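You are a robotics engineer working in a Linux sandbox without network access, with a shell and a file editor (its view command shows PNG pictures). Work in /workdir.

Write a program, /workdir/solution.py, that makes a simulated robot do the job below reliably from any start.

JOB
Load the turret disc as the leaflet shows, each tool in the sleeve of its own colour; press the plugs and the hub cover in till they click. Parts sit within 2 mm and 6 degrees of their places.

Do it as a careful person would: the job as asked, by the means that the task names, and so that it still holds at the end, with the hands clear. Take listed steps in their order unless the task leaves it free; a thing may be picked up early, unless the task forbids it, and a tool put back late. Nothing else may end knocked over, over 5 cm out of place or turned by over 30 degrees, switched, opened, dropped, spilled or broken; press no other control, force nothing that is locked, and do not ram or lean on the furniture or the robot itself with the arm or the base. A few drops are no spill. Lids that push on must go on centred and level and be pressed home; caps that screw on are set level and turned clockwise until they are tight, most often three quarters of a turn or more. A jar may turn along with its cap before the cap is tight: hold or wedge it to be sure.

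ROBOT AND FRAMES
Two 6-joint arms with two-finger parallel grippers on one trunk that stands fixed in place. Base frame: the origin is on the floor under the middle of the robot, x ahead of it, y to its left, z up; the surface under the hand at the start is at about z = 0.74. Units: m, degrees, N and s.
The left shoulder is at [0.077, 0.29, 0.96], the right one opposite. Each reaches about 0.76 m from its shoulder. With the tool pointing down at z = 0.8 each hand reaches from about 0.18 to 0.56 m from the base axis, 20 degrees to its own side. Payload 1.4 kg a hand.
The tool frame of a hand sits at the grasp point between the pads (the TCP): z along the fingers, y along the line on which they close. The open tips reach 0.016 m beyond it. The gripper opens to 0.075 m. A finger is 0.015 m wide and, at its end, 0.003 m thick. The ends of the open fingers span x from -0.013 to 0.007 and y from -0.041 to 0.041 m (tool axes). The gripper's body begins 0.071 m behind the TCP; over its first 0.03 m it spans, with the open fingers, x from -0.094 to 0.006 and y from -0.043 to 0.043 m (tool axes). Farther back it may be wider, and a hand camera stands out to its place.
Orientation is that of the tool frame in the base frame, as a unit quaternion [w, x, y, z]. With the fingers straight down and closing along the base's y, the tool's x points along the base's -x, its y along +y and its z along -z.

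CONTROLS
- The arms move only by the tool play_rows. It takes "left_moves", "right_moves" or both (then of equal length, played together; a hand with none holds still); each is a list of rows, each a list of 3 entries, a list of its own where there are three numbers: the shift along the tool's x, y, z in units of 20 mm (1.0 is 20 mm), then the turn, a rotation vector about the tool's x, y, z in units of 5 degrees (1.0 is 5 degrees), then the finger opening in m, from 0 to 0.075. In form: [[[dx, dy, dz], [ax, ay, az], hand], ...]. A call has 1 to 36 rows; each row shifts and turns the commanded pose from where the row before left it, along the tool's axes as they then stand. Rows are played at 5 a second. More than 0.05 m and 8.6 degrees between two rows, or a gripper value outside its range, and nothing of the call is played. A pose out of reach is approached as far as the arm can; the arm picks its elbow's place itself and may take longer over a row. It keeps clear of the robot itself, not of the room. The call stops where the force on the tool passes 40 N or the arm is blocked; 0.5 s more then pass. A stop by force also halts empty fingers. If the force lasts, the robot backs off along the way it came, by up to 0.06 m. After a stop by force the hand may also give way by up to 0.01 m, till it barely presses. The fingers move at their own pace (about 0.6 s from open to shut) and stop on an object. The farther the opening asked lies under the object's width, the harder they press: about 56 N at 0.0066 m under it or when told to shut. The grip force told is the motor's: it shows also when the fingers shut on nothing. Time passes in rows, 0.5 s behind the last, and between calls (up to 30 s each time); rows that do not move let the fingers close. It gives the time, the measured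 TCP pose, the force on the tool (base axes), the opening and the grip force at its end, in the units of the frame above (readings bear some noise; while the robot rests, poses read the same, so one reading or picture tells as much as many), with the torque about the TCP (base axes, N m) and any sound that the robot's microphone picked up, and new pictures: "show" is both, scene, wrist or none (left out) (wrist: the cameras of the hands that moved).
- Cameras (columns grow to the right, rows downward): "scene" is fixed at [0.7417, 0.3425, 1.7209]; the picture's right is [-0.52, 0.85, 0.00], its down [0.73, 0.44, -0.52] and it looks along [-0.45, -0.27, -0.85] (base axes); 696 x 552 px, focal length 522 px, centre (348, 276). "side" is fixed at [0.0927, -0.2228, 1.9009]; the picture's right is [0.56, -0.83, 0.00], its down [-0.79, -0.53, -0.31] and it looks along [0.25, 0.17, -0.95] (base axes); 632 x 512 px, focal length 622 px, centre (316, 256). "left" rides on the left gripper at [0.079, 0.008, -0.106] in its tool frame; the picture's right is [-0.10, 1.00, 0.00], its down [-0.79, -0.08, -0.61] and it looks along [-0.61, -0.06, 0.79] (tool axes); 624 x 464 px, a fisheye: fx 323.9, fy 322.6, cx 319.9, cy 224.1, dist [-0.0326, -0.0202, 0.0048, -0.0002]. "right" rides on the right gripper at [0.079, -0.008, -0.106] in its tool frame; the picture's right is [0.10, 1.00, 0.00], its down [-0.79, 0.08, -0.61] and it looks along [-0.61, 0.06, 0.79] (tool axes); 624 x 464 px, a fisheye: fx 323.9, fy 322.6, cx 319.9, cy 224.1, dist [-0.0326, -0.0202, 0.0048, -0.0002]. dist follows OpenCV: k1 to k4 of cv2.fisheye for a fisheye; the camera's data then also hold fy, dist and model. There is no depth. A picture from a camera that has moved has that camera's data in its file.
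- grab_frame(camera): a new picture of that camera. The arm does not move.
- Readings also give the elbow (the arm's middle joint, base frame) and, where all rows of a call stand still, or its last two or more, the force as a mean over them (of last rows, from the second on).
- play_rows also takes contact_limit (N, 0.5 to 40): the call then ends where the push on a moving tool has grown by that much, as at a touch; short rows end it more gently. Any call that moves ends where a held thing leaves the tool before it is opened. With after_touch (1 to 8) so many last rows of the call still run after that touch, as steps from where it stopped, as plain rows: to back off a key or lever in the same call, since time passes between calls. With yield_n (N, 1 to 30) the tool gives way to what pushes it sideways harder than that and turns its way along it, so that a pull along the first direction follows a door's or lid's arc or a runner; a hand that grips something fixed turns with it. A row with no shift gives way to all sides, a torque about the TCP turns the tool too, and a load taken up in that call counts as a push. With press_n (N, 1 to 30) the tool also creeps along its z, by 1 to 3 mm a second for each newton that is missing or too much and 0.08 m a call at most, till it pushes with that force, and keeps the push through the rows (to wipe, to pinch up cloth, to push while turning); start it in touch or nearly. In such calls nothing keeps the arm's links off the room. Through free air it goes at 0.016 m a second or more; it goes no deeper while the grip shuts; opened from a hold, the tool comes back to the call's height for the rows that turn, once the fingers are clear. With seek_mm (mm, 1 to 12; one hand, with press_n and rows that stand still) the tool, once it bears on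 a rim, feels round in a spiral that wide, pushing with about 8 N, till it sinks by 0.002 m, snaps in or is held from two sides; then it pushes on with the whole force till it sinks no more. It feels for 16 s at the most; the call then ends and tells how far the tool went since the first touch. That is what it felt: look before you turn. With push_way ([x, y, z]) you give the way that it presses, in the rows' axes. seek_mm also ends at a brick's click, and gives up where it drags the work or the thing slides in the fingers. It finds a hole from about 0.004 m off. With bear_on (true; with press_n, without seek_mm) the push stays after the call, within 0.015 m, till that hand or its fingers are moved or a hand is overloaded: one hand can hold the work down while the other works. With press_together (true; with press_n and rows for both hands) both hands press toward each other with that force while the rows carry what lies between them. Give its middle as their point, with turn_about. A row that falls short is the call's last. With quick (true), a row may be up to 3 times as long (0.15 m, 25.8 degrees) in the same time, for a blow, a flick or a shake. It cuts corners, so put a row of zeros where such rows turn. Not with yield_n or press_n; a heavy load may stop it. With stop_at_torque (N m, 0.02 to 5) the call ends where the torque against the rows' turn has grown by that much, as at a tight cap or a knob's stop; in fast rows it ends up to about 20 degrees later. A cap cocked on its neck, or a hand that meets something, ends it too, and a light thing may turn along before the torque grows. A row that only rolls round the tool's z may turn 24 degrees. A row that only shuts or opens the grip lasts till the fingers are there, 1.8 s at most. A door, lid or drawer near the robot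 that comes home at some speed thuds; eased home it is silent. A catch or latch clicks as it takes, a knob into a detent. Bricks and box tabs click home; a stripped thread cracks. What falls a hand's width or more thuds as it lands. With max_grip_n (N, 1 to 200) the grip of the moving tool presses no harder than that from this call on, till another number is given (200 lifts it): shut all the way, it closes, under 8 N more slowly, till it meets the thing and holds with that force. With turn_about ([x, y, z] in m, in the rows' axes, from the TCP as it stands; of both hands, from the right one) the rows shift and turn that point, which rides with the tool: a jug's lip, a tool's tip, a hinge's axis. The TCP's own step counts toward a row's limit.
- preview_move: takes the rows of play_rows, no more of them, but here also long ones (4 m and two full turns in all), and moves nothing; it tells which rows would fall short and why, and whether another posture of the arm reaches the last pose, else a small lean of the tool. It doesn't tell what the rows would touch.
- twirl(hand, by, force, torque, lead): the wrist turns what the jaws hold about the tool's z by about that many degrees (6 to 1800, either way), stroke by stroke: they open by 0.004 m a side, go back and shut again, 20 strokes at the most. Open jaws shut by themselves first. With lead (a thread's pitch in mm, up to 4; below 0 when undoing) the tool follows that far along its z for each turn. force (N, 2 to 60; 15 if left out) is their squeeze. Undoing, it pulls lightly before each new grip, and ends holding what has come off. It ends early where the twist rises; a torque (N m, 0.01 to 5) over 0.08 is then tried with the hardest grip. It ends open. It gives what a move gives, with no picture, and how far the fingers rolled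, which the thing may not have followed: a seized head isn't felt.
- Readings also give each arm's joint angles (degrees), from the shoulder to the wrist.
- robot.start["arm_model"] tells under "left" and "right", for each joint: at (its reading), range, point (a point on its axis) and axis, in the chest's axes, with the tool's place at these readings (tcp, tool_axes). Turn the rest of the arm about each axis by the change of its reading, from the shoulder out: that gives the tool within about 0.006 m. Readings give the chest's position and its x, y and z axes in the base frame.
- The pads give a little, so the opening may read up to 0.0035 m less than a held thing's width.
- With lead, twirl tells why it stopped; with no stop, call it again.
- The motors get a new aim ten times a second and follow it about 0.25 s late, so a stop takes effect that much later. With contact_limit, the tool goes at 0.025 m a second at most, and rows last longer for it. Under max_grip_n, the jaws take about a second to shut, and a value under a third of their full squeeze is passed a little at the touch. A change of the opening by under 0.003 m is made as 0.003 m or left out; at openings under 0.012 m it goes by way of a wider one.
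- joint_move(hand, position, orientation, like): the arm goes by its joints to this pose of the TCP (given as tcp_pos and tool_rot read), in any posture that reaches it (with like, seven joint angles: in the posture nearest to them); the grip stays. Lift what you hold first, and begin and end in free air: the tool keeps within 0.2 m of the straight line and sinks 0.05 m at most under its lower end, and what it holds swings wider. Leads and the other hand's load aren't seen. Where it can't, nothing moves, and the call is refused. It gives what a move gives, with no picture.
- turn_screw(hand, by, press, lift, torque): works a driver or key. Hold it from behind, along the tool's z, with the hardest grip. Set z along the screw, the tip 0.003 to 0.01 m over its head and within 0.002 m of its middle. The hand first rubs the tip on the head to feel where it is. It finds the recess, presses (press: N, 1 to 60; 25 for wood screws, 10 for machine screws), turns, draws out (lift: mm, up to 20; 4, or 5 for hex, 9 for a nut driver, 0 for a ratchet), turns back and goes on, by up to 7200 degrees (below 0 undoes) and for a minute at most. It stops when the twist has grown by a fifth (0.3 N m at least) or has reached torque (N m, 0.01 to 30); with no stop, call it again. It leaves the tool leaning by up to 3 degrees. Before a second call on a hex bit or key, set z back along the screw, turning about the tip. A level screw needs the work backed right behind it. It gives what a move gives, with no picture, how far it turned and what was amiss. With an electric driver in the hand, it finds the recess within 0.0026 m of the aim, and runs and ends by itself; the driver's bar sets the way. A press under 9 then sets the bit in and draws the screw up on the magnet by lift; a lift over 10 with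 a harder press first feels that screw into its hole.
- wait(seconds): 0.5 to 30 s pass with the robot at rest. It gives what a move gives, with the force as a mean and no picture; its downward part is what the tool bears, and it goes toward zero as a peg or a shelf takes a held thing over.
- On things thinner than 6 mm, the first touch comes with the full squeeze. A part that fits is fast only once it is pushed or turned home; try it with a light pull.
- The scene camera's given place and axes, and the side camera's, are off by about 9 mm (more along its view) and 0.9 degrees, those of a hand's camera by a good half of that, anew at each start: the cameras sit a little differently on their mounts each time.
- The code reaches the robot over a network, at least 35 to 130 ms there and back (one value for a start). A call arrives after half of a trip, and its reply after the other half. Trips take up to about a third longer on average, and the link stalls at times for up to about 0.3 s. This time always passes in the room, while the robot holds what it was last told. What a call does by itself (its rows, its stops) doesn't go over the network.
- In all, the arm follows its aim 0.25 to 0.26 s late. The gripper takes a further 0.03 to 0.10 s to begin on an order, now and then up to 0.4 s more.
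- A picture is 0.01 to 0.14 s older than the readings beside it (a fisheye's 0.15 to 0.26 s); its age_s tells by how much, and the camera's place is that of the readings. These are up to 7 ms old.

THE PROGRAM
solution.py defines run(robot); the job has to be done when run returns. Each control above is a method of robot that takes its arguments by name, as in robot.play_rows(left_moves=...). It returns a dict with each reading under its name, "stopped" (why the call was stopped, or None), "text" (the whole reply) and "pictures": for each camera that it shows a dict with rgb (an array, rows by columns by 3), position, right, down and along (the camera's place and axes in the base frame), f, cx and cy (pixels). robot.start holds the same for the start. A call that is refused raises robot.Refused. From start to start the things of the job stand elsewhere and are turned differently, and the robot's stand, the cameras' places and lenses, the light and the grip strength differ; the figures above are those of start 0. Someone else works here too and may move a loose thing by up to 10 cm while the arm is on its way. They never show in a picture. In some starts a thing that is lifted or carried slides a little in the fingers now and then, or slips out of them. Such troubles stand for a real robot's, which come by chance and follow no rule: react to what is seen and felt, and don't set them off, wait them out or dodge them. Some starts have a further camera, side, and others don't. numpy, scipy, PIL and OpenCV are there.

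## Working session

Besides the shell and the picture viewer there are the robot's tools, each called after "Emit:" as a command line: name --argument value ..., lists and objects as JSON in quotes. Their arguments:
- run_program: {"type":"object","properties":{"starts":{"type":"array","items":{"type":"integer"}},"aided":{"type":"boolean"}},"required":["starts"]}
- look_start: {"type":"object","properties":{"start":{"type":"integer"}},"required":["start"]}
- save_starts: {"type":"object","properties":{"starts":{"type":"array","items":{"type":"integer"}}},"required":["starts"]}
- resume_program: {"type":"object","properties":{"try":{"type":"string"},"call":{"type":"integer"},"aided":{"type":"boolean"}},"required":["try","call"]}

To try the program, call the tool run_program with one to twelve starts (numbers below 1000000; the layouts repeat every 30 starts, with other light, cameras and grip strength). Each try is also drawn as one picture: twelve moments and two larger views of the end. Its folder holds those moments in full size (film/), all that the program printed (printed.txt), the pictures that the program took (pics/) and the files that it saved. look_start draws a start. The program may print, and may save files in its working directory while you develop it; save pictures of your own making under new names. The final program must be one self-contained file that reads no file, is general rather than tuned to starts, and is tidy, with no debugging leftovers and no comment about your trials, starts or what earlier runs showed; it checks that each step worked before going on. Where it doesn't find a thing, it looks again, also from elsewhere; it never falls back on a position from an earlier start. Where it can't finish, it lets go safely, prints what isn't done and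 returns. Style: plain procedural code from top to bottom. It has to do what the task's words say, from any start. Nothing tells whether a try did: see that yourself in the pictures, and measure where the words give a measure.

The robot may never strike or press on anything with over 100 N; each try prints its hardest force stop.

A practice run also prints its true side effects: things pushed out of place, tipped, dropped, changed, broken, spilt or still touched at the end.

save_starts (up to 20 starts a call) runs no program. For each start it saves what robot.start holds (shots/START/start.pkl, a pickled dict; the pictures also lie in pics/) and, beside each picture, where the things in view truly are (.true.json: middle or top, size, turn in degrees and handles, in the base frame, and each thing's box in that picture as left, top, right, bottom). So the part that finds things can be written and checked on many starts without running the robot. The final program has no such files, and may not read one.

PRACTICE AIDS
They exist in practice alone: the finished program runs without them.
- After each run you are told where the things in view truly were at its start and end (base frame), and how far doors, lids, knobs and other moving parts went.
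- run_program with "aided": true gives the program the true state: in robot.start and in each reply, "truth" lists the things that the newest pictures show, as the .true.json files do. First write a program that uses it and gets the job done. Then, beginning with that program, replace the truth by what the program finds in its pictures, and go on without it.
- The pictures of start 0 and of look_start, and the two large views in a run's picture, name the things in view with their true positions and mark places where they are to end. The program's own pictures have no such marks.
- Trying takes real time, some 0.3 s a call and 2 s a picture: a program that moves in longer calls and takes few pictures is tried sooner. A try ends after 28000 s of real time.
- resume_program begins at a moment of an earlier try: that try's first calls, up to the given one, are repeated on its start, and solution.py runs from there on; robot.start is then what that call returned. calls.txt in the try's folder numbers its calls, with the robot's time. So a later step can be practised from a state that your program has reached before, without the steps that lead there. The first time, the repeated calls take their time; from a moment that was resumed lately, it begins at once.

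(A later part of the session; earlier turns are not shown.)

View /workdir/runs/025_start2/film.png

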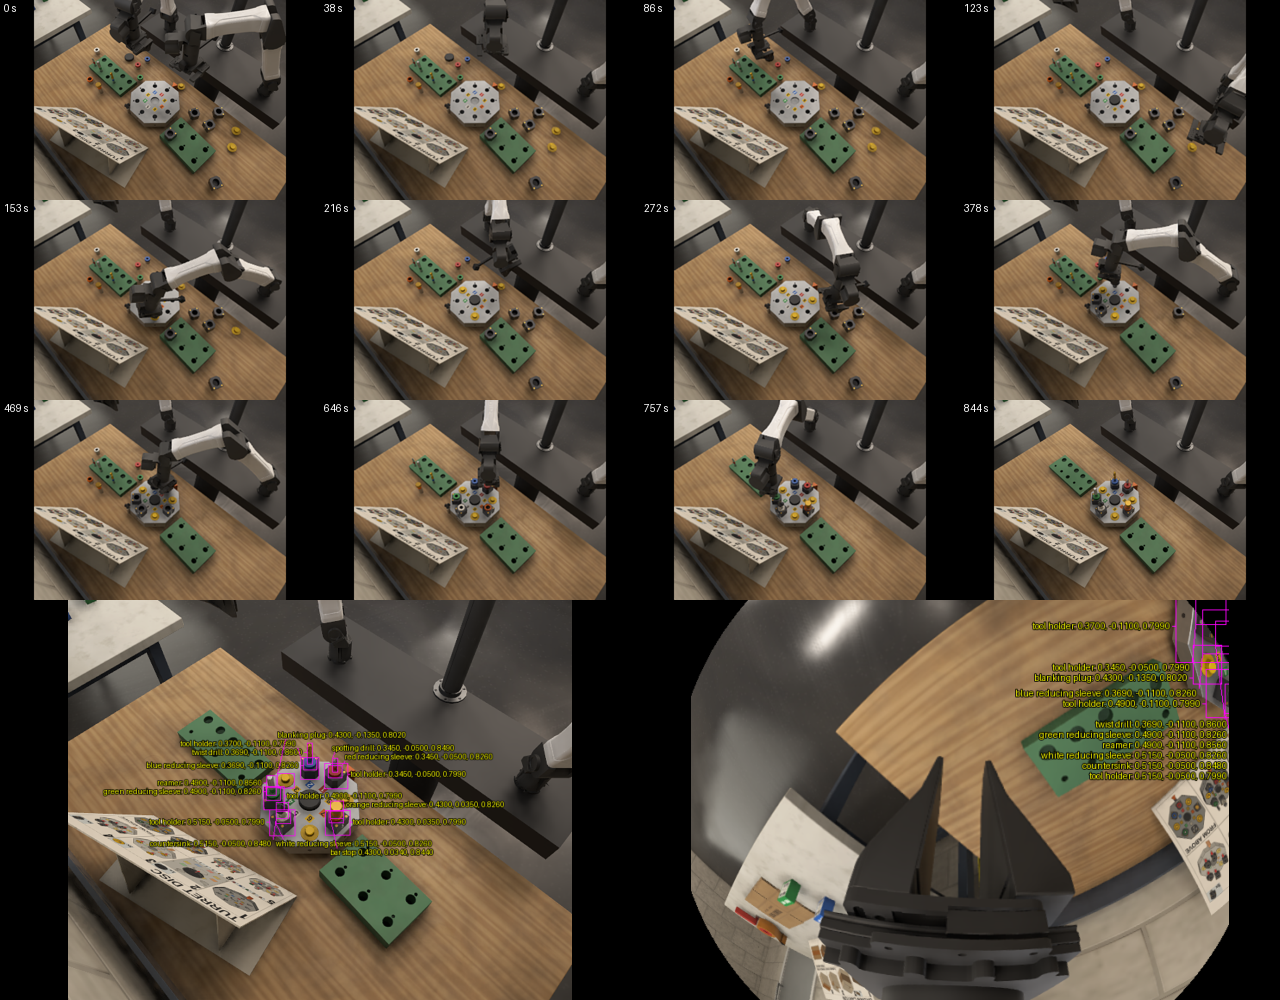

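```bash
cd /workdir; sg() { awk -v a=$2 -v b=$3 '$1+0>=a && $1+0<=b' runs/$1/out.txt | grep -v "${4:-travel}" | cut -c1-165; echo; }; sg 025_start0 520 531; sg 025_start0 575 610 "travel\|observe"; sg 025_start0 290 312 "travel\|observe"; sg 025_start0 96 118 "observe\|allowed"
```

```text
 520   observe (-1.8 -0.6 -0.6) [0.0 0.2 -0.2] 0.69 633
 520   confirm (-0.3 0.2 0.0) 0.80 0.77 seen 1.30
 521   observe (-0.5 0.4 0.2) [-0.0 0.1 -0.0] 0.65 472
 521   confirm (-0.2 0.1 -0.0) 0.81 0.78 seen 1.38
 525   down (1.0 -1.0 4.6)
 527   shut (0.2 -0.7 -1.3) width 27.1
 529     ! stopped in row 5 (right hand): the held thing left the tool; the commanded pose is now the measured one stops so far: 2, the hardest at 40 N | stopped in 
 530   observe (0.4 -0.1 0.7) [-0.2 -0.1 -0.1] 0.78 779
 531 LOST orange tool

 576   dip (-0.6 -0.4 2.2) (0.3 -0.1 -12.8)
 577   slide (1.2 0.4 -1.0)
 580   seated? (0.1 -0.5 0.5) [0.1 0.2 0.0] 0.73 0.47
 580 STEP 16 green tool 3 sim 1100 real 1131 cpu 79
 580 PLAN green tool 3 right c0.2 lean8 j456 -48,1,-1>-32,2,1 gap8 at (445.2 -407.8 744.2)
 582   confirm (0.0 -0.1 -0.0) 0.31 0.73 seen 2.88
 583   confirm (0.0 0.1 -0.0) 0.49 0.73 seen 3.19
 585   down (2.2 -0.8 3.9)
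 587   shut (-0.3 -0.1 -1.1) width 13.7
 590   grip (-0.7 -0.3 -1.0) [0.6 2.2 -0.1] ['0.33', '0.27']
 592   grip (-0.6 -0.3 -2.3) [0.4 2.2 -0.1] ['0.32', '0.25']
 596   dip (11.2 -15.7 7.6) (17.2 -10.9 -2.7)
 597   push (25.5 -17.2 -7.9)
 598   slide (20.1 -9.1 27.3)
 600   slide (20.3 -9.9 26.8)
 602   slide (19.7 -9.6 26.2)
 607   seated? (-0.1 0.3 13.8) [0.0 0.0 0.0] 0.27 -0.24
 607 PLAN green tool 3 right c0.2 lean8 j456 -29,2,1>-31,2,1 gap8 at (444.4 -113.8 820.8)
 609   confirm (3.3 0.8 -0.0) -0.27 0.30 seen 2.99
 609 LOST green tool

 290   seated? (0.1 0.3 -0.3) [-0.5 -0.0 0.0] 0.78 0.77
 290 STEP 7 holder 6 sim 559 real 632 cpu 58
 290 PLAN holder 6 left c0.6 lean2 j456 -26,-3,-66>-33,-3,-50 gap8 at (530.0 222.6 739.9)
 292   confirm (0.1 -0.1 0.0) 0.56 0.80 seen 0.84
 293   confirm (-0.0 -0.1 -0.0) 0.60 0.79 seen 0.86
 296   down (-0.4 1.1 6.8)
 300   shut (-0.5 0.6 -1.6) width 43.9
 303   grip (0.6 -0.3 2.0) [-0.4 -2.8 -0.4] ['0.75']
 304     ! stopped in row 6 (left hand): the force on the tool passed its limit at 40 N (the readings are from after the stop); the commanded pose is now the measure
 305   grip (0.7 -0.2 1.8) [-0.4 -2.9 -0.4] ['0.71']
 309   dip (1.4 -2.0 0.6) (0.1 -1.3 -7.2)
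 310   slide (0.6 -1.0 5.2)
 312   slide (0.7 0.0 -0.2)

  96   push (-1.2 0.7 -12.3)
  97   press 14 (-2.2 0.3 -1.2) False
  98   press 22 (-3.0 2.5 -3.4) False
  99     ! None heard: snap
  99   press 30 (-5.9 6.0 -12.1) True
 100     ! stopped in row 1 (left hand): the arm was blocked; the commanded pose is now the measured one stops so far: 1 | stopped in row 1 (left hand): the arm was 
 102   seated? (0.3 -0.2 0.4) [-0.2 0.8 0.0] 0.81 0.80
 102 STEP 3 plug 7 sim 236 real 287 cpu 33
 102 travel left 3 0 1 6
 111 PLAN plug 7 right c27.1 lean44 j456 -98,41,55>-106,38,49 gap4 at (213.0 -64.5 740.1) STAGED (290.0 -220.0)
 111 travel right 1 0 1 6
 112   confirm (0.2 0.3 -0.0) 0.84 0.82 seen 0.39
 113   confirm (0.1 0.0 -0.0) 0.83 0.74 seen 0.54
 117   down (-4.2 -1.4 2.8)
```

```bash
cd /workdir; ls; wc -l src/*.py
```

```text
__pycache__
cal.pkl
calv.pkl
dev.py
dfit.py
exp.py
fixes.pkl
kin.py
lib.py
meas.py
mont.py
oldcal.py
pics
plot.py
rb.py
rp.py
runs
sh.py
shapefit.py
shots
solution.py
src
start0
stiff.py
sub.py
t1.py
t10.py
t11.py
t12.py
t13.py
t14.py
t15.py
t16.py
t17.py
t18.py
t19.py
t2.py
t20.py
t21.py
t22.py
t23.py
t24.py
t25.py
t26.py
t27.py
t28.py
t3.py
t4.py
t5.py
t6.py
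t7.py
t8.py
t9.py
v
vis.py
  123 src/a_math.py
  150 src/b_arm.py
  152 src/c_shapes.py
  191 src/d_vision.py
   85 src/e_calib.py
   90 src/f_find.py
   58 src/g_survey.py
  150 src/h_plan.py
  101 src/i_move.py
   79 src/j_look.py
  174 src/k_handle.py
   63 src/l_job.py
 1416 total
```

```bash
cd /workdir; cat src/a_math.py src/b_arm.py
```

```text
import numpy as np
import cv2
from scipy.ndimage import gaussian_filter1d
from scipy.optimize import least_squares
from scipy.spatial import ConvexHull
from scipy.spatial.transform import Rotation

DEG = np.pi / 180
HANDS = ("left", "right")
UP = np.array([0.0, 0.0, 1.0])
DOWN = np.diag([-1.0, 1.0, -1.0, 1.0])


# ---------------------------------------------------------------- poses (4 x 4 matrices, or stacks of them)

def unit(v):
    return v / (np.linalg.norm(v, axis=-1, keepdims=True) + 1e-12)


def pose(place=(0, 0, 0), turn=np.eye(3)):
    place, turn = np.asarray(place, float), np.asarray(turn, float)
    out = np.zeros(np.broadcast_shapes(place.shape[:-1], turn.shape[:-2]) + (4, 4))
    out[..., :3, :3], out[..., :3, 3], out[..., 3, 3] = turn, place, 1
    return out


def spin(axis, angle):
    """A turn about the x, y or z axis (0, 1, 2)."""
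    i, j = (axis + 1) % 3, (axis + 2) % 3
    out = np.zeros(np.shape(angle) + (4, 4)) + np.eye(4)
    out[..., i, i] = out[..., j, j] = np.cos(angle)
    out[..., j, i], out[..., i, j] = np.sin(angle), -np.sin(angle)
    return out


def inverse(t):
    back = np.swapaxes(t[..., :3, :3], -1, -2)
    return pose(-(back @ t[..., :3, 3:])[..., 0], back)


def carry(t, points):
    return np.asarray(points) @ np.swapaxes(t[..., :3, :3], -1, -2) + (t[..., None, :3, 3] if t.ndim > 2 else t[:3, 3])


def from_six(v):
    return pose(v[..., :3], Rotation.from_rotvec(v[..., 3:]).as_matrix())


def to_six(t):
    return np.concatenate([t[..., :3, 3], Rotation.from_matrix(t[..., :3, :3]).as_rotvec()], -1)


def raised(t, height):
    return pose(np.multiply.outer(height, UP)) @ t


def wrapped(angle):
    return (angle + np.pi) % (2 * np.pi) - np.pi


def heading(t):
    return np.arctan2(t[..., 1, 0], t[..., 0, 0])


def slant(t):
    return np.arccos(np.clip(t[..., 2, 2], -1, 1))


def ring(count, first=0.0):
    angle = first + np.arange(count) * 2 * np.pi / count
    return np.stack([np.cos(angle), np.sin(angle), 0 * angle], 1)


# ---------------------------------------------------------------- arm kinematics

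STRAIGHTEST = -60 * DEG


def make_arm(start, hand):
    """Link lengths and joint ranges, with the joints counted from upper arm upright and tool down."""
    model, used = start["arm_model"][hand], [0, 1, 3, 4, 5, 6]
    zero = np.array([0, 0, 90, 90, 90, 0]) * DEG
    chest = pose(start["chest position"])
    frame, points, signs = chest, [], []
    for k, j in enumerate(used):
        axis, point = unit(np.array(model["axis"][j])), np.array(model["point"][j])
        points.append(carry(frame, point))
        signs.append(np.sign((frame[:3, :3] @ axis).sum()))
        frame = frame @ pose(point, Rotation.from_rotvec(axis * (zero[k] - model["at"][j] * DEG)).as_matrix()) @ pose(-point)
    wrist = np.array([points[5][0], points[5][1], points[4][2]])
    links = np.diff([[*points[0][:2], points[1][2]], points[1], points[2], points[3], wrist, carry(frame, model["tcp"])], axis=0)
    limits = np.sort((np.array(model["range"])[used] * DEG - zero[:, None]) * np.array(signs)[:, None], 1)
    limits[2, 0] = max(limits[2, 0], STRAIGHTEST)
    return dict(hand=hand, base=np.array([*points[0][:2], points[1][2]]), links=links * [1, 0, 1], limits=limits)


def joint_frames(arm, q):
    frames = [pose(arm["base"]) @ spin(2, q[..., 0])]
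    for k, axis in enumerate((1, 1, 1, 0)):
        frames.append(frames[-1] @ pose(arm["links"][k]) @ spin(axis, q[..., k + 1]))
    return frames + [frames[-1] @ spin(2, q[..., 5]) @ pose(arm["links"][4]) @ DOWN]


def forward(arm, q):
    return joint_frames(arm, q)[-1]


def joints_for(arm, tool):
    """Joint angles for a tool pose; NaN where the arm is too short."""
    _, upper, fore, drop, grip = arm["links"]
    wrist = tool @ DOWN @ pose(-grip)
    x, y, z = np.moveaxis(wrist[..., :3, 3] - arm["base"], -1, 0)
    yaw = np.arctan2(y, x)
    m = spin(2, -yaw) @ wrist
    pitch = np.arctan2(m[..., 0, 2], m[..., 2, 2])
    out = np.hypot(x, y) - arm["links"][0, 0] - drop[2] * np.sin(pitch)
    up = z - drop[2] * np.cos(pitch)
    a, b, span = np.linalg.norm(upper), np.linalg.norm(fore), np.hypot(out, up)
    cosine = (a * a + span * span - b * b) / (2 * a * span)
    shoulder = np.arctan2(out, up) - np.arccos(np.where(np.abs(cosine) < 1.002, np.clip(cosine, -1, 1), np.nan))
    forearm = np.arctan2(out - a * np.sin(shoulder), up - a * np.cos(shoulder)) - np.arctan2(fore[0], fore[2])
    return np.stack([yaw, shoulder, forearm - shoulder, wrapped(pitch - forearm), -np.arcsin(np.clip(m[..., 1, 2], -1, 1)),
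                     np.arctan2(m[..., 1, 0], m[..., 1, 1])], -1)


# ---------------------------------------------------------------- where a hand truly is

# Per arm: 6 joint offsets, 4 sags (rad per 100 N m), 6 for the camera's mount, 6 for the arm's foot.
TUNE_MEAN = np.r_[np.zeros(6), 0.04, -0.2, 0.8, 1.7, np.zeros(10), -0.65 * DEG, 0]
TUNE_SPREAD = np.r_[np.array([0.8, 0.8, 0.8, 2, 2, 3]) * DEG, 0.08, 0.15, 0.4, 0.8,
                    0.004, 0.004, 0.007, [0.4 * DEG] * 3, 0.001, 0.001, 0.002, 0.4 * DEG, 0.4 * DEG, 0.01 * DEG]
BACKLASH = 0.12 * DEG
STIFFNESS = np.array([80, 80, 80, 10, 10, 10])


def gravity_load(arm, q):
    frames = joint_frames(arm, q)
    at = [f[..., :3, 3] for f in frames]
    masses = (((at[2] + at[3]) / 2, 1.0, 2), (at[3], 0.5, 3), (at[4], 0.4, 4), ((frames[5] @ [-0.044, 0, -0.1, 1])[..., :3], 0.7, 5))
    return np.stack([sum((np.cross(centre - at[j], -9.81 * kg * UP) * frames[j][..., :3, axis]).sum(-1)
                         for centre, kg, link in masses if link >= j) for j, axis in ((1, 1), (2, 1), (3, 1), (4, 0))], -1)


def joint_error(arm, q, slack, tune):
    error = tune[:6] + 0 * q
    error[..., 1:5] += gravity_load(arm, q) * tune[6:10] / 100
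    error[..., 0] -= BACKLASH * slack
    return error


def foot_error(arm, tune):
    return pose(arm["base"]) @ from_six(tune[16:]) @ pose(-arm["base"])


def modelled_tool(arm, q, slack, tune):
    return foot_error(arm, tune) @ forward(arm, q + joint_error(arm, q, slack, tune))


def camera_mount(arm, tune):
    return arm["mount"] @ from_six(tune[10:16])


def tool_now(arm):
    return arm["nudge"] @ modelled_tool(arm, arm["joints"], arm["slack"], arm["tune"])


def readings_for(arm, tool):
    """The joint readings at which the tool truly has this pose."""
    q = joints_for(arm, inverse(arm["nudge"] @ foot_error(arm, arm["tune"])) @ tool)
    return q - joint_error(arm, q, arm["slack"], arm["tune"])


def joint_room(arm, q):
    room = np.minimum(q - arm["limits"][:, 0], arm["limits"][:, 1] - q).min(-1)
    return np.where(np.isnan(room), -1.0, room)


def push_offsets(arm, q, point):
    """How far each joint must be commanded past its angle for each newton of downward push at a point."""
    frames = joint_frames(arm, q)
    axes = [(frames[min(k, 4)][:3, axis], frames[min(k, 4)][:3, 3]) for k, axis in enumerate((2, 1, 1, 1, 0, 2))]
    return np.array([-np.cross(axis, point - pivot)[2] for axis, pivot in axes]) / STIFFNESS


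def tool_pose(place, facing, lean):
    """A tool pose whose fingers point down and, by lean, toward the compass direction facing."""
    return pose(place) @ spin(2, facing) @ spin(1, -np.asarray(lean)) @ DOWN


def told_camera(picture):
    axes = np.stack([picture["right"], picture["down"], picture["along"]], 1)
    return pose(picture["position"], Rotation.from_matrix(axes).as_matrix())


def told_tool(reply, hand):
    return pose(reply[hand + "_tcp_pos"], Rotation.from_quat(np.roll(reply[hand + "_tool_rot"], -1)).as_matrix())


def take_readings(arm, reply):
    hand = arm["hand"]
    told = told_tool(reply, hand)
    if hand in reply["pictures"]:
        camera = told_camera(reply["pictures"][hand])
        arm["pictures"] += 1
        arm["mount"] = arm["mount"] @ from_six(to_six(inverse(told @ arm["mount"]) @ camera) / arm["pictures"])
        told = camera @ inverse(arm["mount"])
    q = joints_for(arm, told)
    arm["slack"] = np.clip(arm["slack"] + (q[0] - arm["joints"][0]) / BACKLASH, -1, 1)
    arm.update(joints=q, width=reply[hand + "_width"])


def start_arm(start, hand):
    arm, told = make_arm(start, hand), told_tool(start, hand)
    arm.update(side=1 if hand == "left" else -1, tune=TUNE_MEAN.copy(), nudge=np.eye(4), joints=joints_for(arm, told), trail=np.zeros(6),
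               command=joints_for(arm, told), parked=True, slack=0.0, opening=min(start[hand + "_width"], 0.075), held=None, pictures=0, fixes=[], finger_fixes=[],
               mount=inverse(told) @ told_camera(start["pictures"][hand]))
    take_readings(arm, start)
    return arm


# ---------------------------------------------------------------- moving

def rows_along(arm, path, opening):
    tools = forward(arm, np.concatenate([arm["command"][None], path]))
    steps = to_six(inverse(tools[:-1]) @ tools[1:])
    return {arm["hand"] + "_moves": [[(s[:3] / 0.02).tolist(), (s[3:] / (5 * DEG)).tolist(), float(opening)] for s in steps]}


def play(job, arm, path, picture=False):
    """Commands these joint angles, one set a row; the last call's reply is returned."""
    path = np.array(list(path) + [path[-1]] * 2 * picture)
    while len(path):
        batch, path = path[:36], path[36:]
        reply = job["robot"].play_rows(**rows_along(arm, batch, arm["opening"]), show="wrist" if picture and not len(path) else "none")
        for each in job["arms"]:
            take_readings(each, reply)
        job["clicked"] |= any(line.startswith("heard") and ("snap" in line or "click" in line) for line in reply["text"].split("\n"))
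        arm["command"] = batch[-1]
        note_reply(job, arm, reply)  #dev
        if reply["stopped"] or "out of reach" in reply["text"]:
            arm["command"] = arm["joints"]
            return play(job, arm, [arm["joints"]], True) if picture and arm["hand"] not in reply["pictures"] else reply
    return reply


def joint_path(arm, stops, pace=1.0):
    """Joint angles along straight lines through the stops, eased in and out and spaced to suit the rows."""
    fine = np.concatenate([stops[:1]] + [np.linspace(a, b, 40)[1:] for a, b in zip(stops[:-1], stops[1:])])
    tools = forward(arm, fine)
    steps = to_six(inverse(tools[:-1]) @ tools[1:])
    rows = np.maximum(np.linalg.norm(steps[:, :3], axis=1) / 0.04, np.linalg.norm(steps[:, 3:], axis=1) / (7.5 * DEG)) / pace
    rows = np.r_[0, np.cumsum(rows + 1e-9)]
    count = int(np.ceil(rows[-1])) + 2
    speed = np.minimum(np.minimum(np.arange(1, count + 1), np.arange(count, 0, -1)) / 2.5, 1)
    speed = speed if speed.sum() >= rows[-1] else np.insert(speed, count // 2, 1)
    return np.stack([np.interp(np.cumsum(speed) / speed.sum() * rows[-1], rows, joint) for joint in fine.T], 1)


def set_opening(job, arm, opening, picture=False):
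    arm["opening"] = min(opening, 0.075)
    return play(job, arm, [arm["command"]], picture)


def swing(job, arm, stops, picture=False, pace=1.0):
    """Moves through these joint angles, leaving out those that the arm cannot take."""
    stops = [np.clip(q, *(arm["limits"] + [DEG / 2, -DEG / 2]).T) for q in stops if not np.isnan(q).any()]
    return play(job, arm, joint_path(arm, np.array([arm["command"], *stops]), pace), picture)


def round_foot(arm, azimuth, radius, height, turn, lean):
    """A tool pose given about the arm's foot, with the angles in degrees toward the arm's own side."""
    azimuth = arm["side"] * azimuth * DEG
    return tool_pose([*(arm["base"] + radius * ring(1, azimuth)[0])[:2], height], azimuth + arm["side"] * turn * DEG, lean * DEG)
```

```bash
cd /workdir; cat src/c_shapes.py src/d_vision.py
```

```text
# ---------------------------------------------------------------- shapes (sizes in mm, origin at the foot)

TABLE = 0.74
# Red, green and blue once the wood is balanced, then the spreads of saturation, hue and brightness.
PALETTE = dict(any=(95, 90, 82, 0, 0.35, 0.8), wood=(128, 104, 75, 0.12, 0.025, 0.4), grey=(118, 119, 120, 0, 0.025, 0.25),
               steel=(86, 81, 69, 1.0, 0.09, 0.45), dark=(50, 49, 48, 0, 0.04, 0.4), black=(20, 20, 21, 0, 0.06, 0.5),
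               red=(140, 50, 44, 0.25, 0.07, 0.4), blue=(48, 84, 155, 0.22, 0.06, 0.4), green=(50, 122, 65, 0.2, 0.05, 0.4),
               white=(168, 167, 162, 0, 0.03, 0.28), orange=(165, 88, 35, 0.2, 0.06, 0.4), yellow=(155, 127, 28, 0.22, 0.04, 0.4),
               gold=(140, 110, 42, 0.3, 0.05, 0.45), rack=(70, 105, 77, 0.12, 0.035, 0.35), paper=(168, 165, 158, 0, 0.04, 0.35))
COLOURS = tuple(PALETTE)
LABELS = ("red", "blue", "yellow", "green", "white", "yellow", "orange", "yellow")
STATIONS = pose([0, 0, 0.06]) @ spin(2, np.pi + np.arange(8) * np.pi / 4) @ pose([0.085, 0, 0])
SHANKS = dict(white=16, orange=20, green=14, red=10, blue=12)
SOCKETS = dict(holder=("holder rack", [(x, y, 6) for x in (-36.3, 36.3) for y in (-74.5, 0, 74.5)]),
               sleeve=("tool rack", [(-29, y, 12) for y in range(-110, 110, 54)]),
               tool=("tool rack", [(31, y, 4) for y in range(-110, 110, 54)]))


def solid(colour, corners, spacing=3.0):
    """A convex solid: its planes, and short pieces of its edges with the two faces that meet there."""
    hull = ConvexHull(np.array(corners) / 1000)
    facet, corner = np.nonzero(hull.neighbors > np.arange(len(hull.neighbors))[:, None])
    faces = hull.equations[np.stack([facet, hull.neighbors[facet, corner]], 1), :3]
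    a, b = (hull.points[hull.simplices[facet, (corner + k) % 3]] for k in (1, 2))
    count = np.maximum(1, np.round(np.linalg.norm(b - a, axis=1) * 1000 / spacing)).astype(int)
    count *= (faces[:, 0] * faces[:, 1]).sum(1) < 0.99999
    edge = np.repeat(np.arange(len(count)), count)
    piece = (b - a)[edge] / count[edge, None]
    middle = (hull.min_bound + hull.max_bound) / 2
    return dict(colour=COLOURS.index(colour), corners=hull.points, planes=np.unique(hull.equations.round(7), axis=0),
                middle=middle, radius=np.linalg.norm(hull.points - middle, axis=1).max(), pieces=piece, faces=faces[edge],
                points=a[edge] + piece * (np.arange(len(edge)) - (np.cumsum(count) - count)[edge] + 0.5)[:, None])


def turned(colour, *profile, at=(0, 0)):
    """A round solid from pairs of diameter and height."""
    sides = 32 if profile[0][0] > 18 else 16
    return solid(colour, np.concatenate([ring(sides) * across / 2 * (1 + 3.3 / sides ** 2) + [*at, z] for across, z in profile]))


def rod(colour, across, low, high, at=(0, 0)):
    return turned(colour, (across, low), (across, high), at=at)


def prism(colour, outline, low, high, spacing=3.0):
    return solid(colour, [(x, y, z) for x, y, *_ in outline for z in (low, high)], spacing)


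def block(colour, x, y, z, spacing=3.0):
    return prism(colour, [(a, b) for a in x for b in y], *z, spacing)


def spot(colour, across, z, at=(0, 0)):
    return rod(colour, across, z - 0.5, z + 0.05, at)


def shape(*solids, unmarked=("any", "steel", "black")):
    """Solids that belong together. The unmarked colours are left out when the shape is searched for."""
    whole = {key: np.concatenate([s[key] for s in solids]) for key in ("corners", "points", "pieces", "faces")}
    middle = (whole["corners"].min(0) + whole["corners"].max(0)) / 2
    return dict(whole, solids=solids, middle=middle, radius=np.linalg.norm(whole["corners"] - middle, axis=1).max(),
                unmarked=unmarked, area=sum(s["radius"] ** 2 * 2 for s in solids if COLOURS[s["colour"]] not in unmarked),
                middles=np.array([s["middle"] for s in solids]), radii=np.array([s["radius"] for s in solids]))


def make_shapes():
    """The shapes of the things on the table, by name."""
    shapes = {}
    places, outline = STATIONS[:, :2, 3] * 1000, ring(8, np.pi / 8) * 127.3
    shapes["disc"] = shape(
        prism("steel", outline, 18, 59.9, 6), prism("grey", outline, 59.5, 60, 6), rod("dark", 150, 0, 18), spot("any", 40.7, 60),
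        *[block(colour, (x - 8.6, x + 9.3), (y - 8.4, y + 8.4), (59.5, 60.9)) for colour, (x, y) in zip(LABELS, places * 47 / 85)],
        *[spot("black", 20.2, 60, at) for at in places], *[spot("black", 6, 60, at) for at in places * 1.2],
        unmarked=("any", "steel", "black", "grey", "dark"))
    shapes["table"] = shape(block("wood", (-232, 472), (-650, 650), (-30, 0), 500))
    shapes["platform"] = shape(block("dark", (-200, 165), (-430, 430), (60, 120), 500), *[rod("dark", 100, 120, 260, (60, y)) for y in (-300, 300)])
    shapes["pointer"] = shape(prism("orange", [(-123, 0), (-149.8, 14.4), (-149.8, -14.4)], 0, 52), block("dark", (-140, -70), (-14, 14), (0, 4)))
    shapes["tool rack"] = shape(block("rack", (-56, 56), (-131, 131), (0, 28), 8),
                                *[spot("any", across, 28, at[:2]) for kind, across in (("sleeve", 26), ("tool", 18)) for at in SOCKETS[kind][1]])
    shapes["holder rack"] = shape(block("rack", (-67.7, 67.7), (-107.7, 107.7), (0, 42), 8),
                                  *[spot("black", 21, 42, at[:2]) for at in SOCKETS["holder"][1]])
    shapes["leaflet"] = shape(solid("paper", [(x + back, y, z) for x, z in ((0, 3), (151, 263)) for y in (-210, 210) for back in (0, 3)], 10))
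    shapes["cover"] = shape(rod("dark", 39.5, 0, 8), turned("dark", (54, 8), (54, 20), (50, 22)))
    shapes["plug"] = shape(rod("yellow", 20, 0, 12), rod("yellow", 41.8, 12, 15), turned("yellow", (22, 15), (22, 25.5), (19, 27)))
    shapes["holder"] = shape(
        rod("steel", 20, 0, 36), rod("steel", 5.5, 30, 36, (17, 0)), spot("black", 26, 70),
        prism("dark", [(x, y * side) for x, y in ((21.9, 21.9), (-12.5, 21.9), (-21.9, 12.5)) for side in (1, -1)], 36, 70),
        spot("gold", 6.3, 70, (17, 16.7)), spot("gold", 6.3, 70, (17, -16.7)), unmarked=("steel", "black", "gold"))
    heads = dict(white=[rod("steel", 16, 58, 63), turned("dark", (25, 63), (27.8, 69.5), (1, 85))],
                 orange=[rod("steel", 20, 58, 62), turned("gold", (27.5, 62), (27.5, 74.5), (24.5, 76))],
                 green=[rod("steel", 14.2, 58, 99)],
                 red=[turned("steel", (10, 58), (10, 79), (1, 85.5))],
                 blue=[rod("steel", 12, 58, 61.5), turned("gold", (11.3, 61.5), (11.3, 104), (1, 107.5))])
    for colour, shank in SHANKS.items():
        shapes[colour + " sleeve"] = shape(rod("steel", 24.6, 0, 26), rod(colour, 31.8, 26, 36), spot("any", shank + 0.5, 36))
        shapes[colour + " tool"] = shape(rod("steel", shank, 0, 44), rod(colour, shank + 0.2, 44, 58), *heads[colour])
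    return shapes


def make_finger(side):
    """A finger in the tool's axes, with its pad at y = 0."""
    tip = [(6.3, 0, 15.8), (6.3, 3.1, 15.8), (-3.8, 0, 15.1), (-3.8, 3.1, 15.1), (-9.6, 0, 10.4)]
    waist = [(6.3, 0, -10.2), (6.3, 7.6, -10.2), (-26.2, 0.35, -10.2), (-26.2, 4, -10.2)]
    root = [(6.3, 0, -58.2), (6.3, 27.4, -58.2), (-88.7, 8.4, -58.2), (-88.7, 25, -58.2)]
    return shape(solid("dark", np.array(tip + waist) * [1, side, 1], 1.5), solid("dark", np.array(waist + root) * [1, side, 1]),
                 block("dark", (-90, 6.3), (0, 28 * side), (-72, -58), 50))


SHAPES = make_shapes()
FINGERS = {side: make_finger(side) for side in (1, -1)}
PALM = shape(block("dark", (-94, 7), (-48, 48), (-101, -58), 20), rod("dark", 62, -195, -101, (-44, 0)))


def make_thing(name, place):
    return dict(name=name, kind=name.split()[-1], shape=SHAPES[name], pose=place, done=False)


def room_round(disc):
    """What stands fixed: the table that bears the disc, the robot's platform and the disc's pointer."""
    return [make_thing("table", disc), make_thing("platform", pose([0, 0, TABLE])), make_thing("pointer", disc)]


def gripper(tool, width):
    return [dict(name="finger", shape=FINGERS[side], pose=tool @ pose([0, side * width / 2, 0])) for side in (1, -1)] + [
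        dict(name="palm", shape=PALM, pose=tool)]


def toward(rays, offsets, radii):
    """For each ray and ball, whether the ray meets it."""
    return rays @ offsets.T > np.where((offsets ** 2).sum(-1) > radii ** 2, np.sqrt(np.abs((offsets ** 2).sum(-1) - radii ** 2)), -9)


def trace(eye, rays, things):
    """For rays from one point: how far they go, the colour they meet and the index of the thing."""
    nearness, colour, owner = np.full(len(rays), 0.1), np.zeros(len(rays), int), np.full(len(rays), -1)
    middles = np.array([carry(thing["pose"], thing["shape"]["middle"]) for thing in things])
    meets = toward(rays, middles - eye, np.array([thing["shape"]["radius"] for thing in things]))
    for k in np.nonzero(meets.any(0))[0]:
        form, place, chosen = things[k]["shape"], things[k]["pose"], np.nonzero(meets[:, k])[0]
        start, ways = (eye - place[:3, 3]) @ place[:3, :3], rays[chosen] @ place[:3, :3]
        near = toward(ways, form["middles"] - start, form["radii"])
        for j in np.nonzero(near.any(0))[0]:
            planes, index = form["solids"][j]["planes"], chosen[near[:, j]]
            outside = planes[:, :3] @ start + planes[:, 3]
            if outside.max() > 0:
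                crossing = -(planes[:, :3] / (outside[:, None] + 1e-12)) @ ways[near[:, j]].T
                enter = crossing[outside > 0].min(0)
                hit = enter > np.maximum(crossing[outside <= 0].max(0), nearness[index])
                nearness[index[hit]], colour[index[hit]], owner[index[hit]] = enter[hit], form["solids"][j]["colour"], k
    return 1 / nearness, colour, owner


# ---------------------------------------------------------------- pictures

def make_lens(picture):
    """A fisheye's figures, with the ray of each pixel."""
    lens = dict(focal=np.array([picture["f"], picture["fy"]]), centre=np.array([picture["cx"], picture["cy"]]),
                bend=np.r_[picture["dist"][::-1], 1], gain=np.ones(3))
    height, width = picture["rgb"].shape[:2]
    flat = (np.stack(np.meshgrid(np.arange(width), np.arange(height)), -1) - lens["centre"]) / lens["focal"]
    angles = np.linspace(0, 1.45, 300)
    angle = np.interp(np.linalg.norm(flat, axis=2), angles * np.polyval(lens["bend"], angles ** 2), angles)[..., None]
    lens["rays"] = np.concatenate([unit(flat) * np.sin(angle), np.cos(angle)], -1).astype(np.float32)
    lit = cv2.morphologyEx((picture["rgb"].max(2) > 5).astype(np.uint8), cv2.MORPH_CLOSE, np.ones((9, 9)))
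    lens["valid"] = cv2.erode(lit, np.ones((9, 9)), borderValue=0)
    return lens


def pixels(view, points):
    lens, local = view["lens"], (points - view["camera"][:3, 3]) @ view["camera"][:3, :3]
    angle = np.minimum(np.arctan2(np.hypot(local[..., 0], local[..., 1]), local[..., 2]), 1.45)[..., None]
    return unit(local[..., :2]) * angle * np.polyval(lens["bend"], angle ** 2) * lens["focal"] + lens["centre"]


def sample(image, at):
    """A picture's values at pixel places given as rows by columns by 2."""
    return cv2.remap(image, at.astype(np.float32), None, cv2.INTER_LINEAR)


def is_valid(view, at):
    valid = view["lens"]["valid"]
    return valid[np.clip(at[..., 1], 0, valid.shape[0] - 1).astype(int), np.clip(at[..., 0], 0, valid.shape[1] - 1).astype(int)] > 0


def tint(rgb):
    """Two figures for the hue and one for the brightness."""
    logs = np.log(rgb + np.float32(8))
    return np.stack([logs[..., 0] - logs[..., 1], logs[..., 2] - logs[..., 1], (logs[..., 0] + logs[..., 1] + logs[..., 2]) / 3])


TINTS = np.concatenate([tint(np.array(list(PALETTE.values()))[:, :3]), np.array(list(PALETTE.values()))[:, 3:].T]).astype(np.float32)
TRUST = np.array([dict(any=0.4, black=0.4, steel=0.6).get(colour, 1.0) for colour in COLOURS])
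TELLING = np.array([dict(any=0, black=0.3, steel=0.3).get(colour, 1.0) for colour in COLOURS])


def likeness(tints, colour):
    """The probability density of tints for a colour (an index, or an array of them)."""
    a, b, bright, saturation, hue, brightness = TINTS[:, colour]
    da, db, noise = tints[0] - a, tints[1] - b, hue ** 2 + 4 * np.exp(-2 * tints[2])
    long = noise + saturation ** 2 * (a * a + b * b)
    miss = (da * da + db * db - (saturation * (da * a + db * b)) ** 2 / long) / noise + ((tints[2] - bright) / brightness) ** 2
    return (1 + miss / 8) ** -5.5 / (np.sqrt(noise * long) * brightness)


def find_edges(view, things, scene, reach):
    """For pieces of the things' visible outlines: the place, the way across in pixels per m, a weight, and the edges seen near by."""
    eye = view["camera"][:3, 3]
    points = np.concatenate([carry(t["pose"], t["shape"]["points"]) for t in things])
    pieces, faces = (np.concatenate([t["shape"][key] @ t["pose"][:3, :3].T for t in things]) for key in ("pieces", "faces"))
    front = np.einsum("nkc,nc->nk", faces, eye - points) > 0
    keep = (front[:, 0] != front[:, 1]) | (front[:, 0] & ((faces[:, 0] * faces[:, 1]).sum(1) < 0.9))
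    keep &= is_valid(view, pixels(view, points))
    points, pieces = points[keep], pieces[keep]
    at, across = pixels(view, points), unit(np.cross(points - eye, pieces))
    along = pixels(view, points + pieces) - at
    normal = unit(along[:, ::-1] * [1, -1])
    scale = ((pixels(view, points + 1e-4 * across) - at) * normal).sum(1)[:, None] / 1e-4 + 1e-6
    rays = points + np.multiply.outer([0, -1.2, 1.2], across / scale) - eye
    far, colour, owner = (x.reshape(3, -1) for x in trace(eye, unit(rays).reshape(-1, 3), things + scene))
    clear, own = far > np.linalg.norm(rays[0], axis=1) - 0.0007, (owner >= 0) & (owner < len(things))
    keep = clear[0] & (clear | own)[1:].all(0) & (colour[1] != colour[2])
    if not keep.any():
        return None
    at, along, normal, colour = at[keep], along[keep], normal[keep], colour[:, keep, None]
    steps = np.arange(-reach - 3, reach + 3.1, 0.5)
    line = at[:, None] + steps[:, None] * normal[:, None]
    profile = sum(sample(view["rgb"], line + k * unit(along)[:, None]).astype(np.float32) for k in (-1, 0, 1)) * view["lens"]["gain"] / 3
    slope = np.linalg.norm(gaussian_filter1d(profile, 1.5, axis=1, order=1), axis=2)
    tints = tint(gaussian_filter1d(profile, 1.0, axis=1))
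    before, after = (likeness(tints, colour[k]) + 0.3 * likeness(tints, 0) for k in (1, 2))
    odds = np.clip(np.log(before / after), -2.5, 2.5)
    change = (odds[:, :-10] + odds[:, 2:-8] - odds[:, 8:-2] - odds[:, 10:]) / 2
    low, peak, high = slope[:, 4:-6], slope[:, 5:-5], slope[:, 6:-4]
    strength = (peak / (1.5 + np.exp(tints[2][:, 5:-5]) / 50)) ** 2
    scores = ((peak >= low) & (peak > high)) * strength / (1 + strength) / (1 + np.exp(1 - change))
    offsets = steps[5:-5] + 0.25 * np.clip((high - low) / np.maximum(2 * peak - low - high, 1e-6), -1, 1)
    best = np.argsort(-scores, axis=1)[:, :4]
    weights = np.minimum(np.linalg.norm(along, axis=1) / 3, 1.5) * TRUST[colour[1:, :, 0]].min(0)
    return points[keep], (across * scale)[keep], weights, np.take_along_axis(offsets, best, 1), np.take_along_axis(scores, best, 1)


def fit(things, views, others, spread, reach=6, frame=None, blur=0.7):
    """Moves the things as one body till their outlines lie on the pictures' edges.

    spread: how far they may shift and turn in the frame's axes. Returns the share of the outline that was matched,
    the amount matched, and the pictures' information about those six figures."""
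    frame, prior, moved = things[0]["pose"] if frame is None else frame, np.diag(1 / np.square(spread)), np.zeros(6)
    for width in (reach, max(3, 2 * blur), 2 + blur)[:3 if reach > 8 else 2]:
        found = [find_edges(view, things, [t for t in others + view["hand"] if not any(t is u for u in things)], width) for view in views]
        if not any(found):
            return dict(share=0.0, amount=0.0, information=np.zeros((6, 6)))
        points, across, weights, offsets, scores = (np.concatenate(x) for x in zip(*filter(None, found)))
        across = across @ frame[:3, :3]
        rows, step = np.concatenate([across, np.cross(carry(inverse(frame), points), across)], 1), np.zeros(6)
        for soft in np.geomspace(width / 1.4, blur, 10):
            near = scores * np.exp(-0.5 * ((offsets - (rows @ step)[:, None]) / soft) ** 2)
            matched = weights * near.sum(1) / (near.sum(1) + 0.15)
            weighted = rows.T * matched / max(soft, 1) ** 2
            step = np.linalg.solve(weighted @ rows + prior, weighted @ ((near * offsets).sum(1) / (near.sum(1) + 1e-9)) - prior @ moved)
        for thing in things:
            thing["pose"] = frame @ from_six(step) @ inverse(frame) @ thing["pose"]
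        frame, moved = frame @ from_six(step), moved + step
    return dict(share=matched.sum() / weights.sum(), amount=matched.sum(), information=weighted @ rows)


def support(tints, colour, behind):
    """How much rather the tints are of this colour than of what would show without the thing, from -1 to 1."""
    other = likeness(tints, 0)
    odds = np.clip(np.log((likeness(tints, colour) + 0.03 * other) / (likeness(tints, behind) + 0.5 * other)) / 2, -1, 1)
    return np.where((behind == 0) | (behind == COLOURS.index("paper")), np.minimum(odds, 0.2), odds)


def agreement(thing, views, others):
    """How well each of the thing's colours shows where it should be seen (-1 to 1), and the area seen in multiples of its own."""
    totals, areas = np.zeros((2, len(COLOURS)))
    for view in views:
        eye, rim = view["camera"][:3, 3], pixels(view, carry(thing["pose"], thing["shape"]["corners"]))
        low, high = np.maximum(rim.min(0), 0).astype(int), np.maximum(rim.max(0) + 1, 0).astype(int)
        stride = int(1 + np.sqrt(np.prod(high - low)) / 50)
        box = slice(low[1], high[1], stride), slice(low[0], high[0], stride)
        valid = view["lens"]["valid"][box] > 0
        rays = view["lens"]["rays"][box][valid] @ view["camera"][:3, :3].T
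        far, colour, owner = trace(eye, rays, [thing])
        behind_far, behind, _ = trace(eye, rays[owner == 0], [t for t in others + view["hand"] if t is not thing])
        in_front = behind_far > far[owner == 0]
        seen = np.nonzero(owner == 0)[0][in_front]
        weights = (np.minimum(far[seen], 0.3) * stride / view["lens"]["focal"][0]) ** 2
        votes = support(tint(view["rgb"][box][valid][seen] * view["lens"]["gain"]), colour[seen], behind[in_front])
        totals += np.bincount(colour[seen], weights * votes, len(COLOURS))
        areas += np.bincount(colour[seen], weights, len(COLOURS))
    weights = areas ** 0.35 * TELLING
    return weights @ (totals / (areas + 1e-5)) / (weights.sum() + 0.1 * thing["shape"]["area"] ** 0.35), areas.sum() / thing["shape"]["area"]


def make_chart(views, others, low, high, cell=0.004):
    """A grid over a part of the table, on which the pictures' evidence is gathered when it is asked for."""
    grid = np.stack(np.meshgrid(*[np.arange(a, b, cell) for a, b in zip(low, high)], [0.0], indexing="ij"), -1)[:, :, 0]
    chart = dict(grid=grid, cell=cell, layers={}, views=[])
    for view in views:
        rays = view["lens"]["rays"][::2, ::2]
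        far, behind, _ = trace(view["camera"][:3, 3], rays.reshape(-1, 3) @ view["camera"][:3, :3].T, others + view["hand"])
        far = cv2.erode(far.reshape(rays.shape[:2]).astype(np.float32) * view["lens"]["valid"][::2, ::2], np.ones((3, 3)))
        chart["views"].append((view, far, behind.reshape(far.shape).astype(np.uint8)))
    return chart


def layer(chart, colour, height):
    """The mean evidence for a colour at a height over each cell."""
    if (colour, height) not in chart["layers"]:
        points, total, count = (chart["grid"] + height * UP).astype(np.float32), 0, 0.5
        for view, far, behind in chart["views"]:
            at, distance = pixels(view, points), np.linalg.norm(points - view["camera"][:3, 3], axis=2)
            weights = (sample(far, at / 2) > distance - 0.003) * np.minimum(1, 0.3 / distance) ** 2
            tints = tint(cv2.blur(view["rgb"], (3, 3))[::2, ::2] * view["lens"]["gain"].astype(np.float32))
            total, count = total + weights * sample(support(tints, colour, behind), at / 2), count + weights
        chart["layers"][colour, height] = (total / count).astype(np.float32)
    return chart["layers"][colour, height]


def sweep(chart, form, stance, turns, count=30):
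    """The likeliest poses for a shape in this stance, from marks just inside and outside its coloured solids."""
    marks = []
    for part in form["solids"]:
        if COLOURS[part["colour"]] not in form["unmarked"]:
            spokes = part["corners"][::max(1, len(part["corners"]) // 16)] - part["middle"]
            half = np.abs(spokes).max(0)
            inset = np.minimum(0.5, 0.005 / half)
            for factor, weight in ((1 - inset, 1.0), (1 + 1.5 * np.minimum(1, 0.005 / half) * [1, 1, 0], -0.4)):
                marks += [(part["colour"], point, weight) for point in carry(stance, part["middle"] + spokes * factor)]
    scores, size = [], chart["grid"].shape[1::-1]
    for turn in turns:
        total = 0
        for colour, point, weight in marks:
            x, y, z = carry(spin(2, turn), point)
            values = layer(chart, colour, round(z / 0.006) * 0.006)
            moved = cv2.warpAffine(values, np.array([[1, 0, -y / chart["cell"]], [0, 1, -x / chart["cell"]]]), size, borderValue=-0.3)
            total = total + weight * (moved if weight > 0 else np.maximum(moved, 0))
        scores.append(total * 2 / len(marks))
    best, which = np.max(scores, 0), np.argmax(scores, 0)
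    peaks = np.argwhere((best == cv2.dilate(best, np.ones((7, 7)))) & (best > 0))
    return [pose(chart["grid"][i, j]) @ spin(2, turns[which[i, j]]) @ stance for i, j in sorted(peaks, key=lambda p: -best[tuple(p)])[:count]]
```

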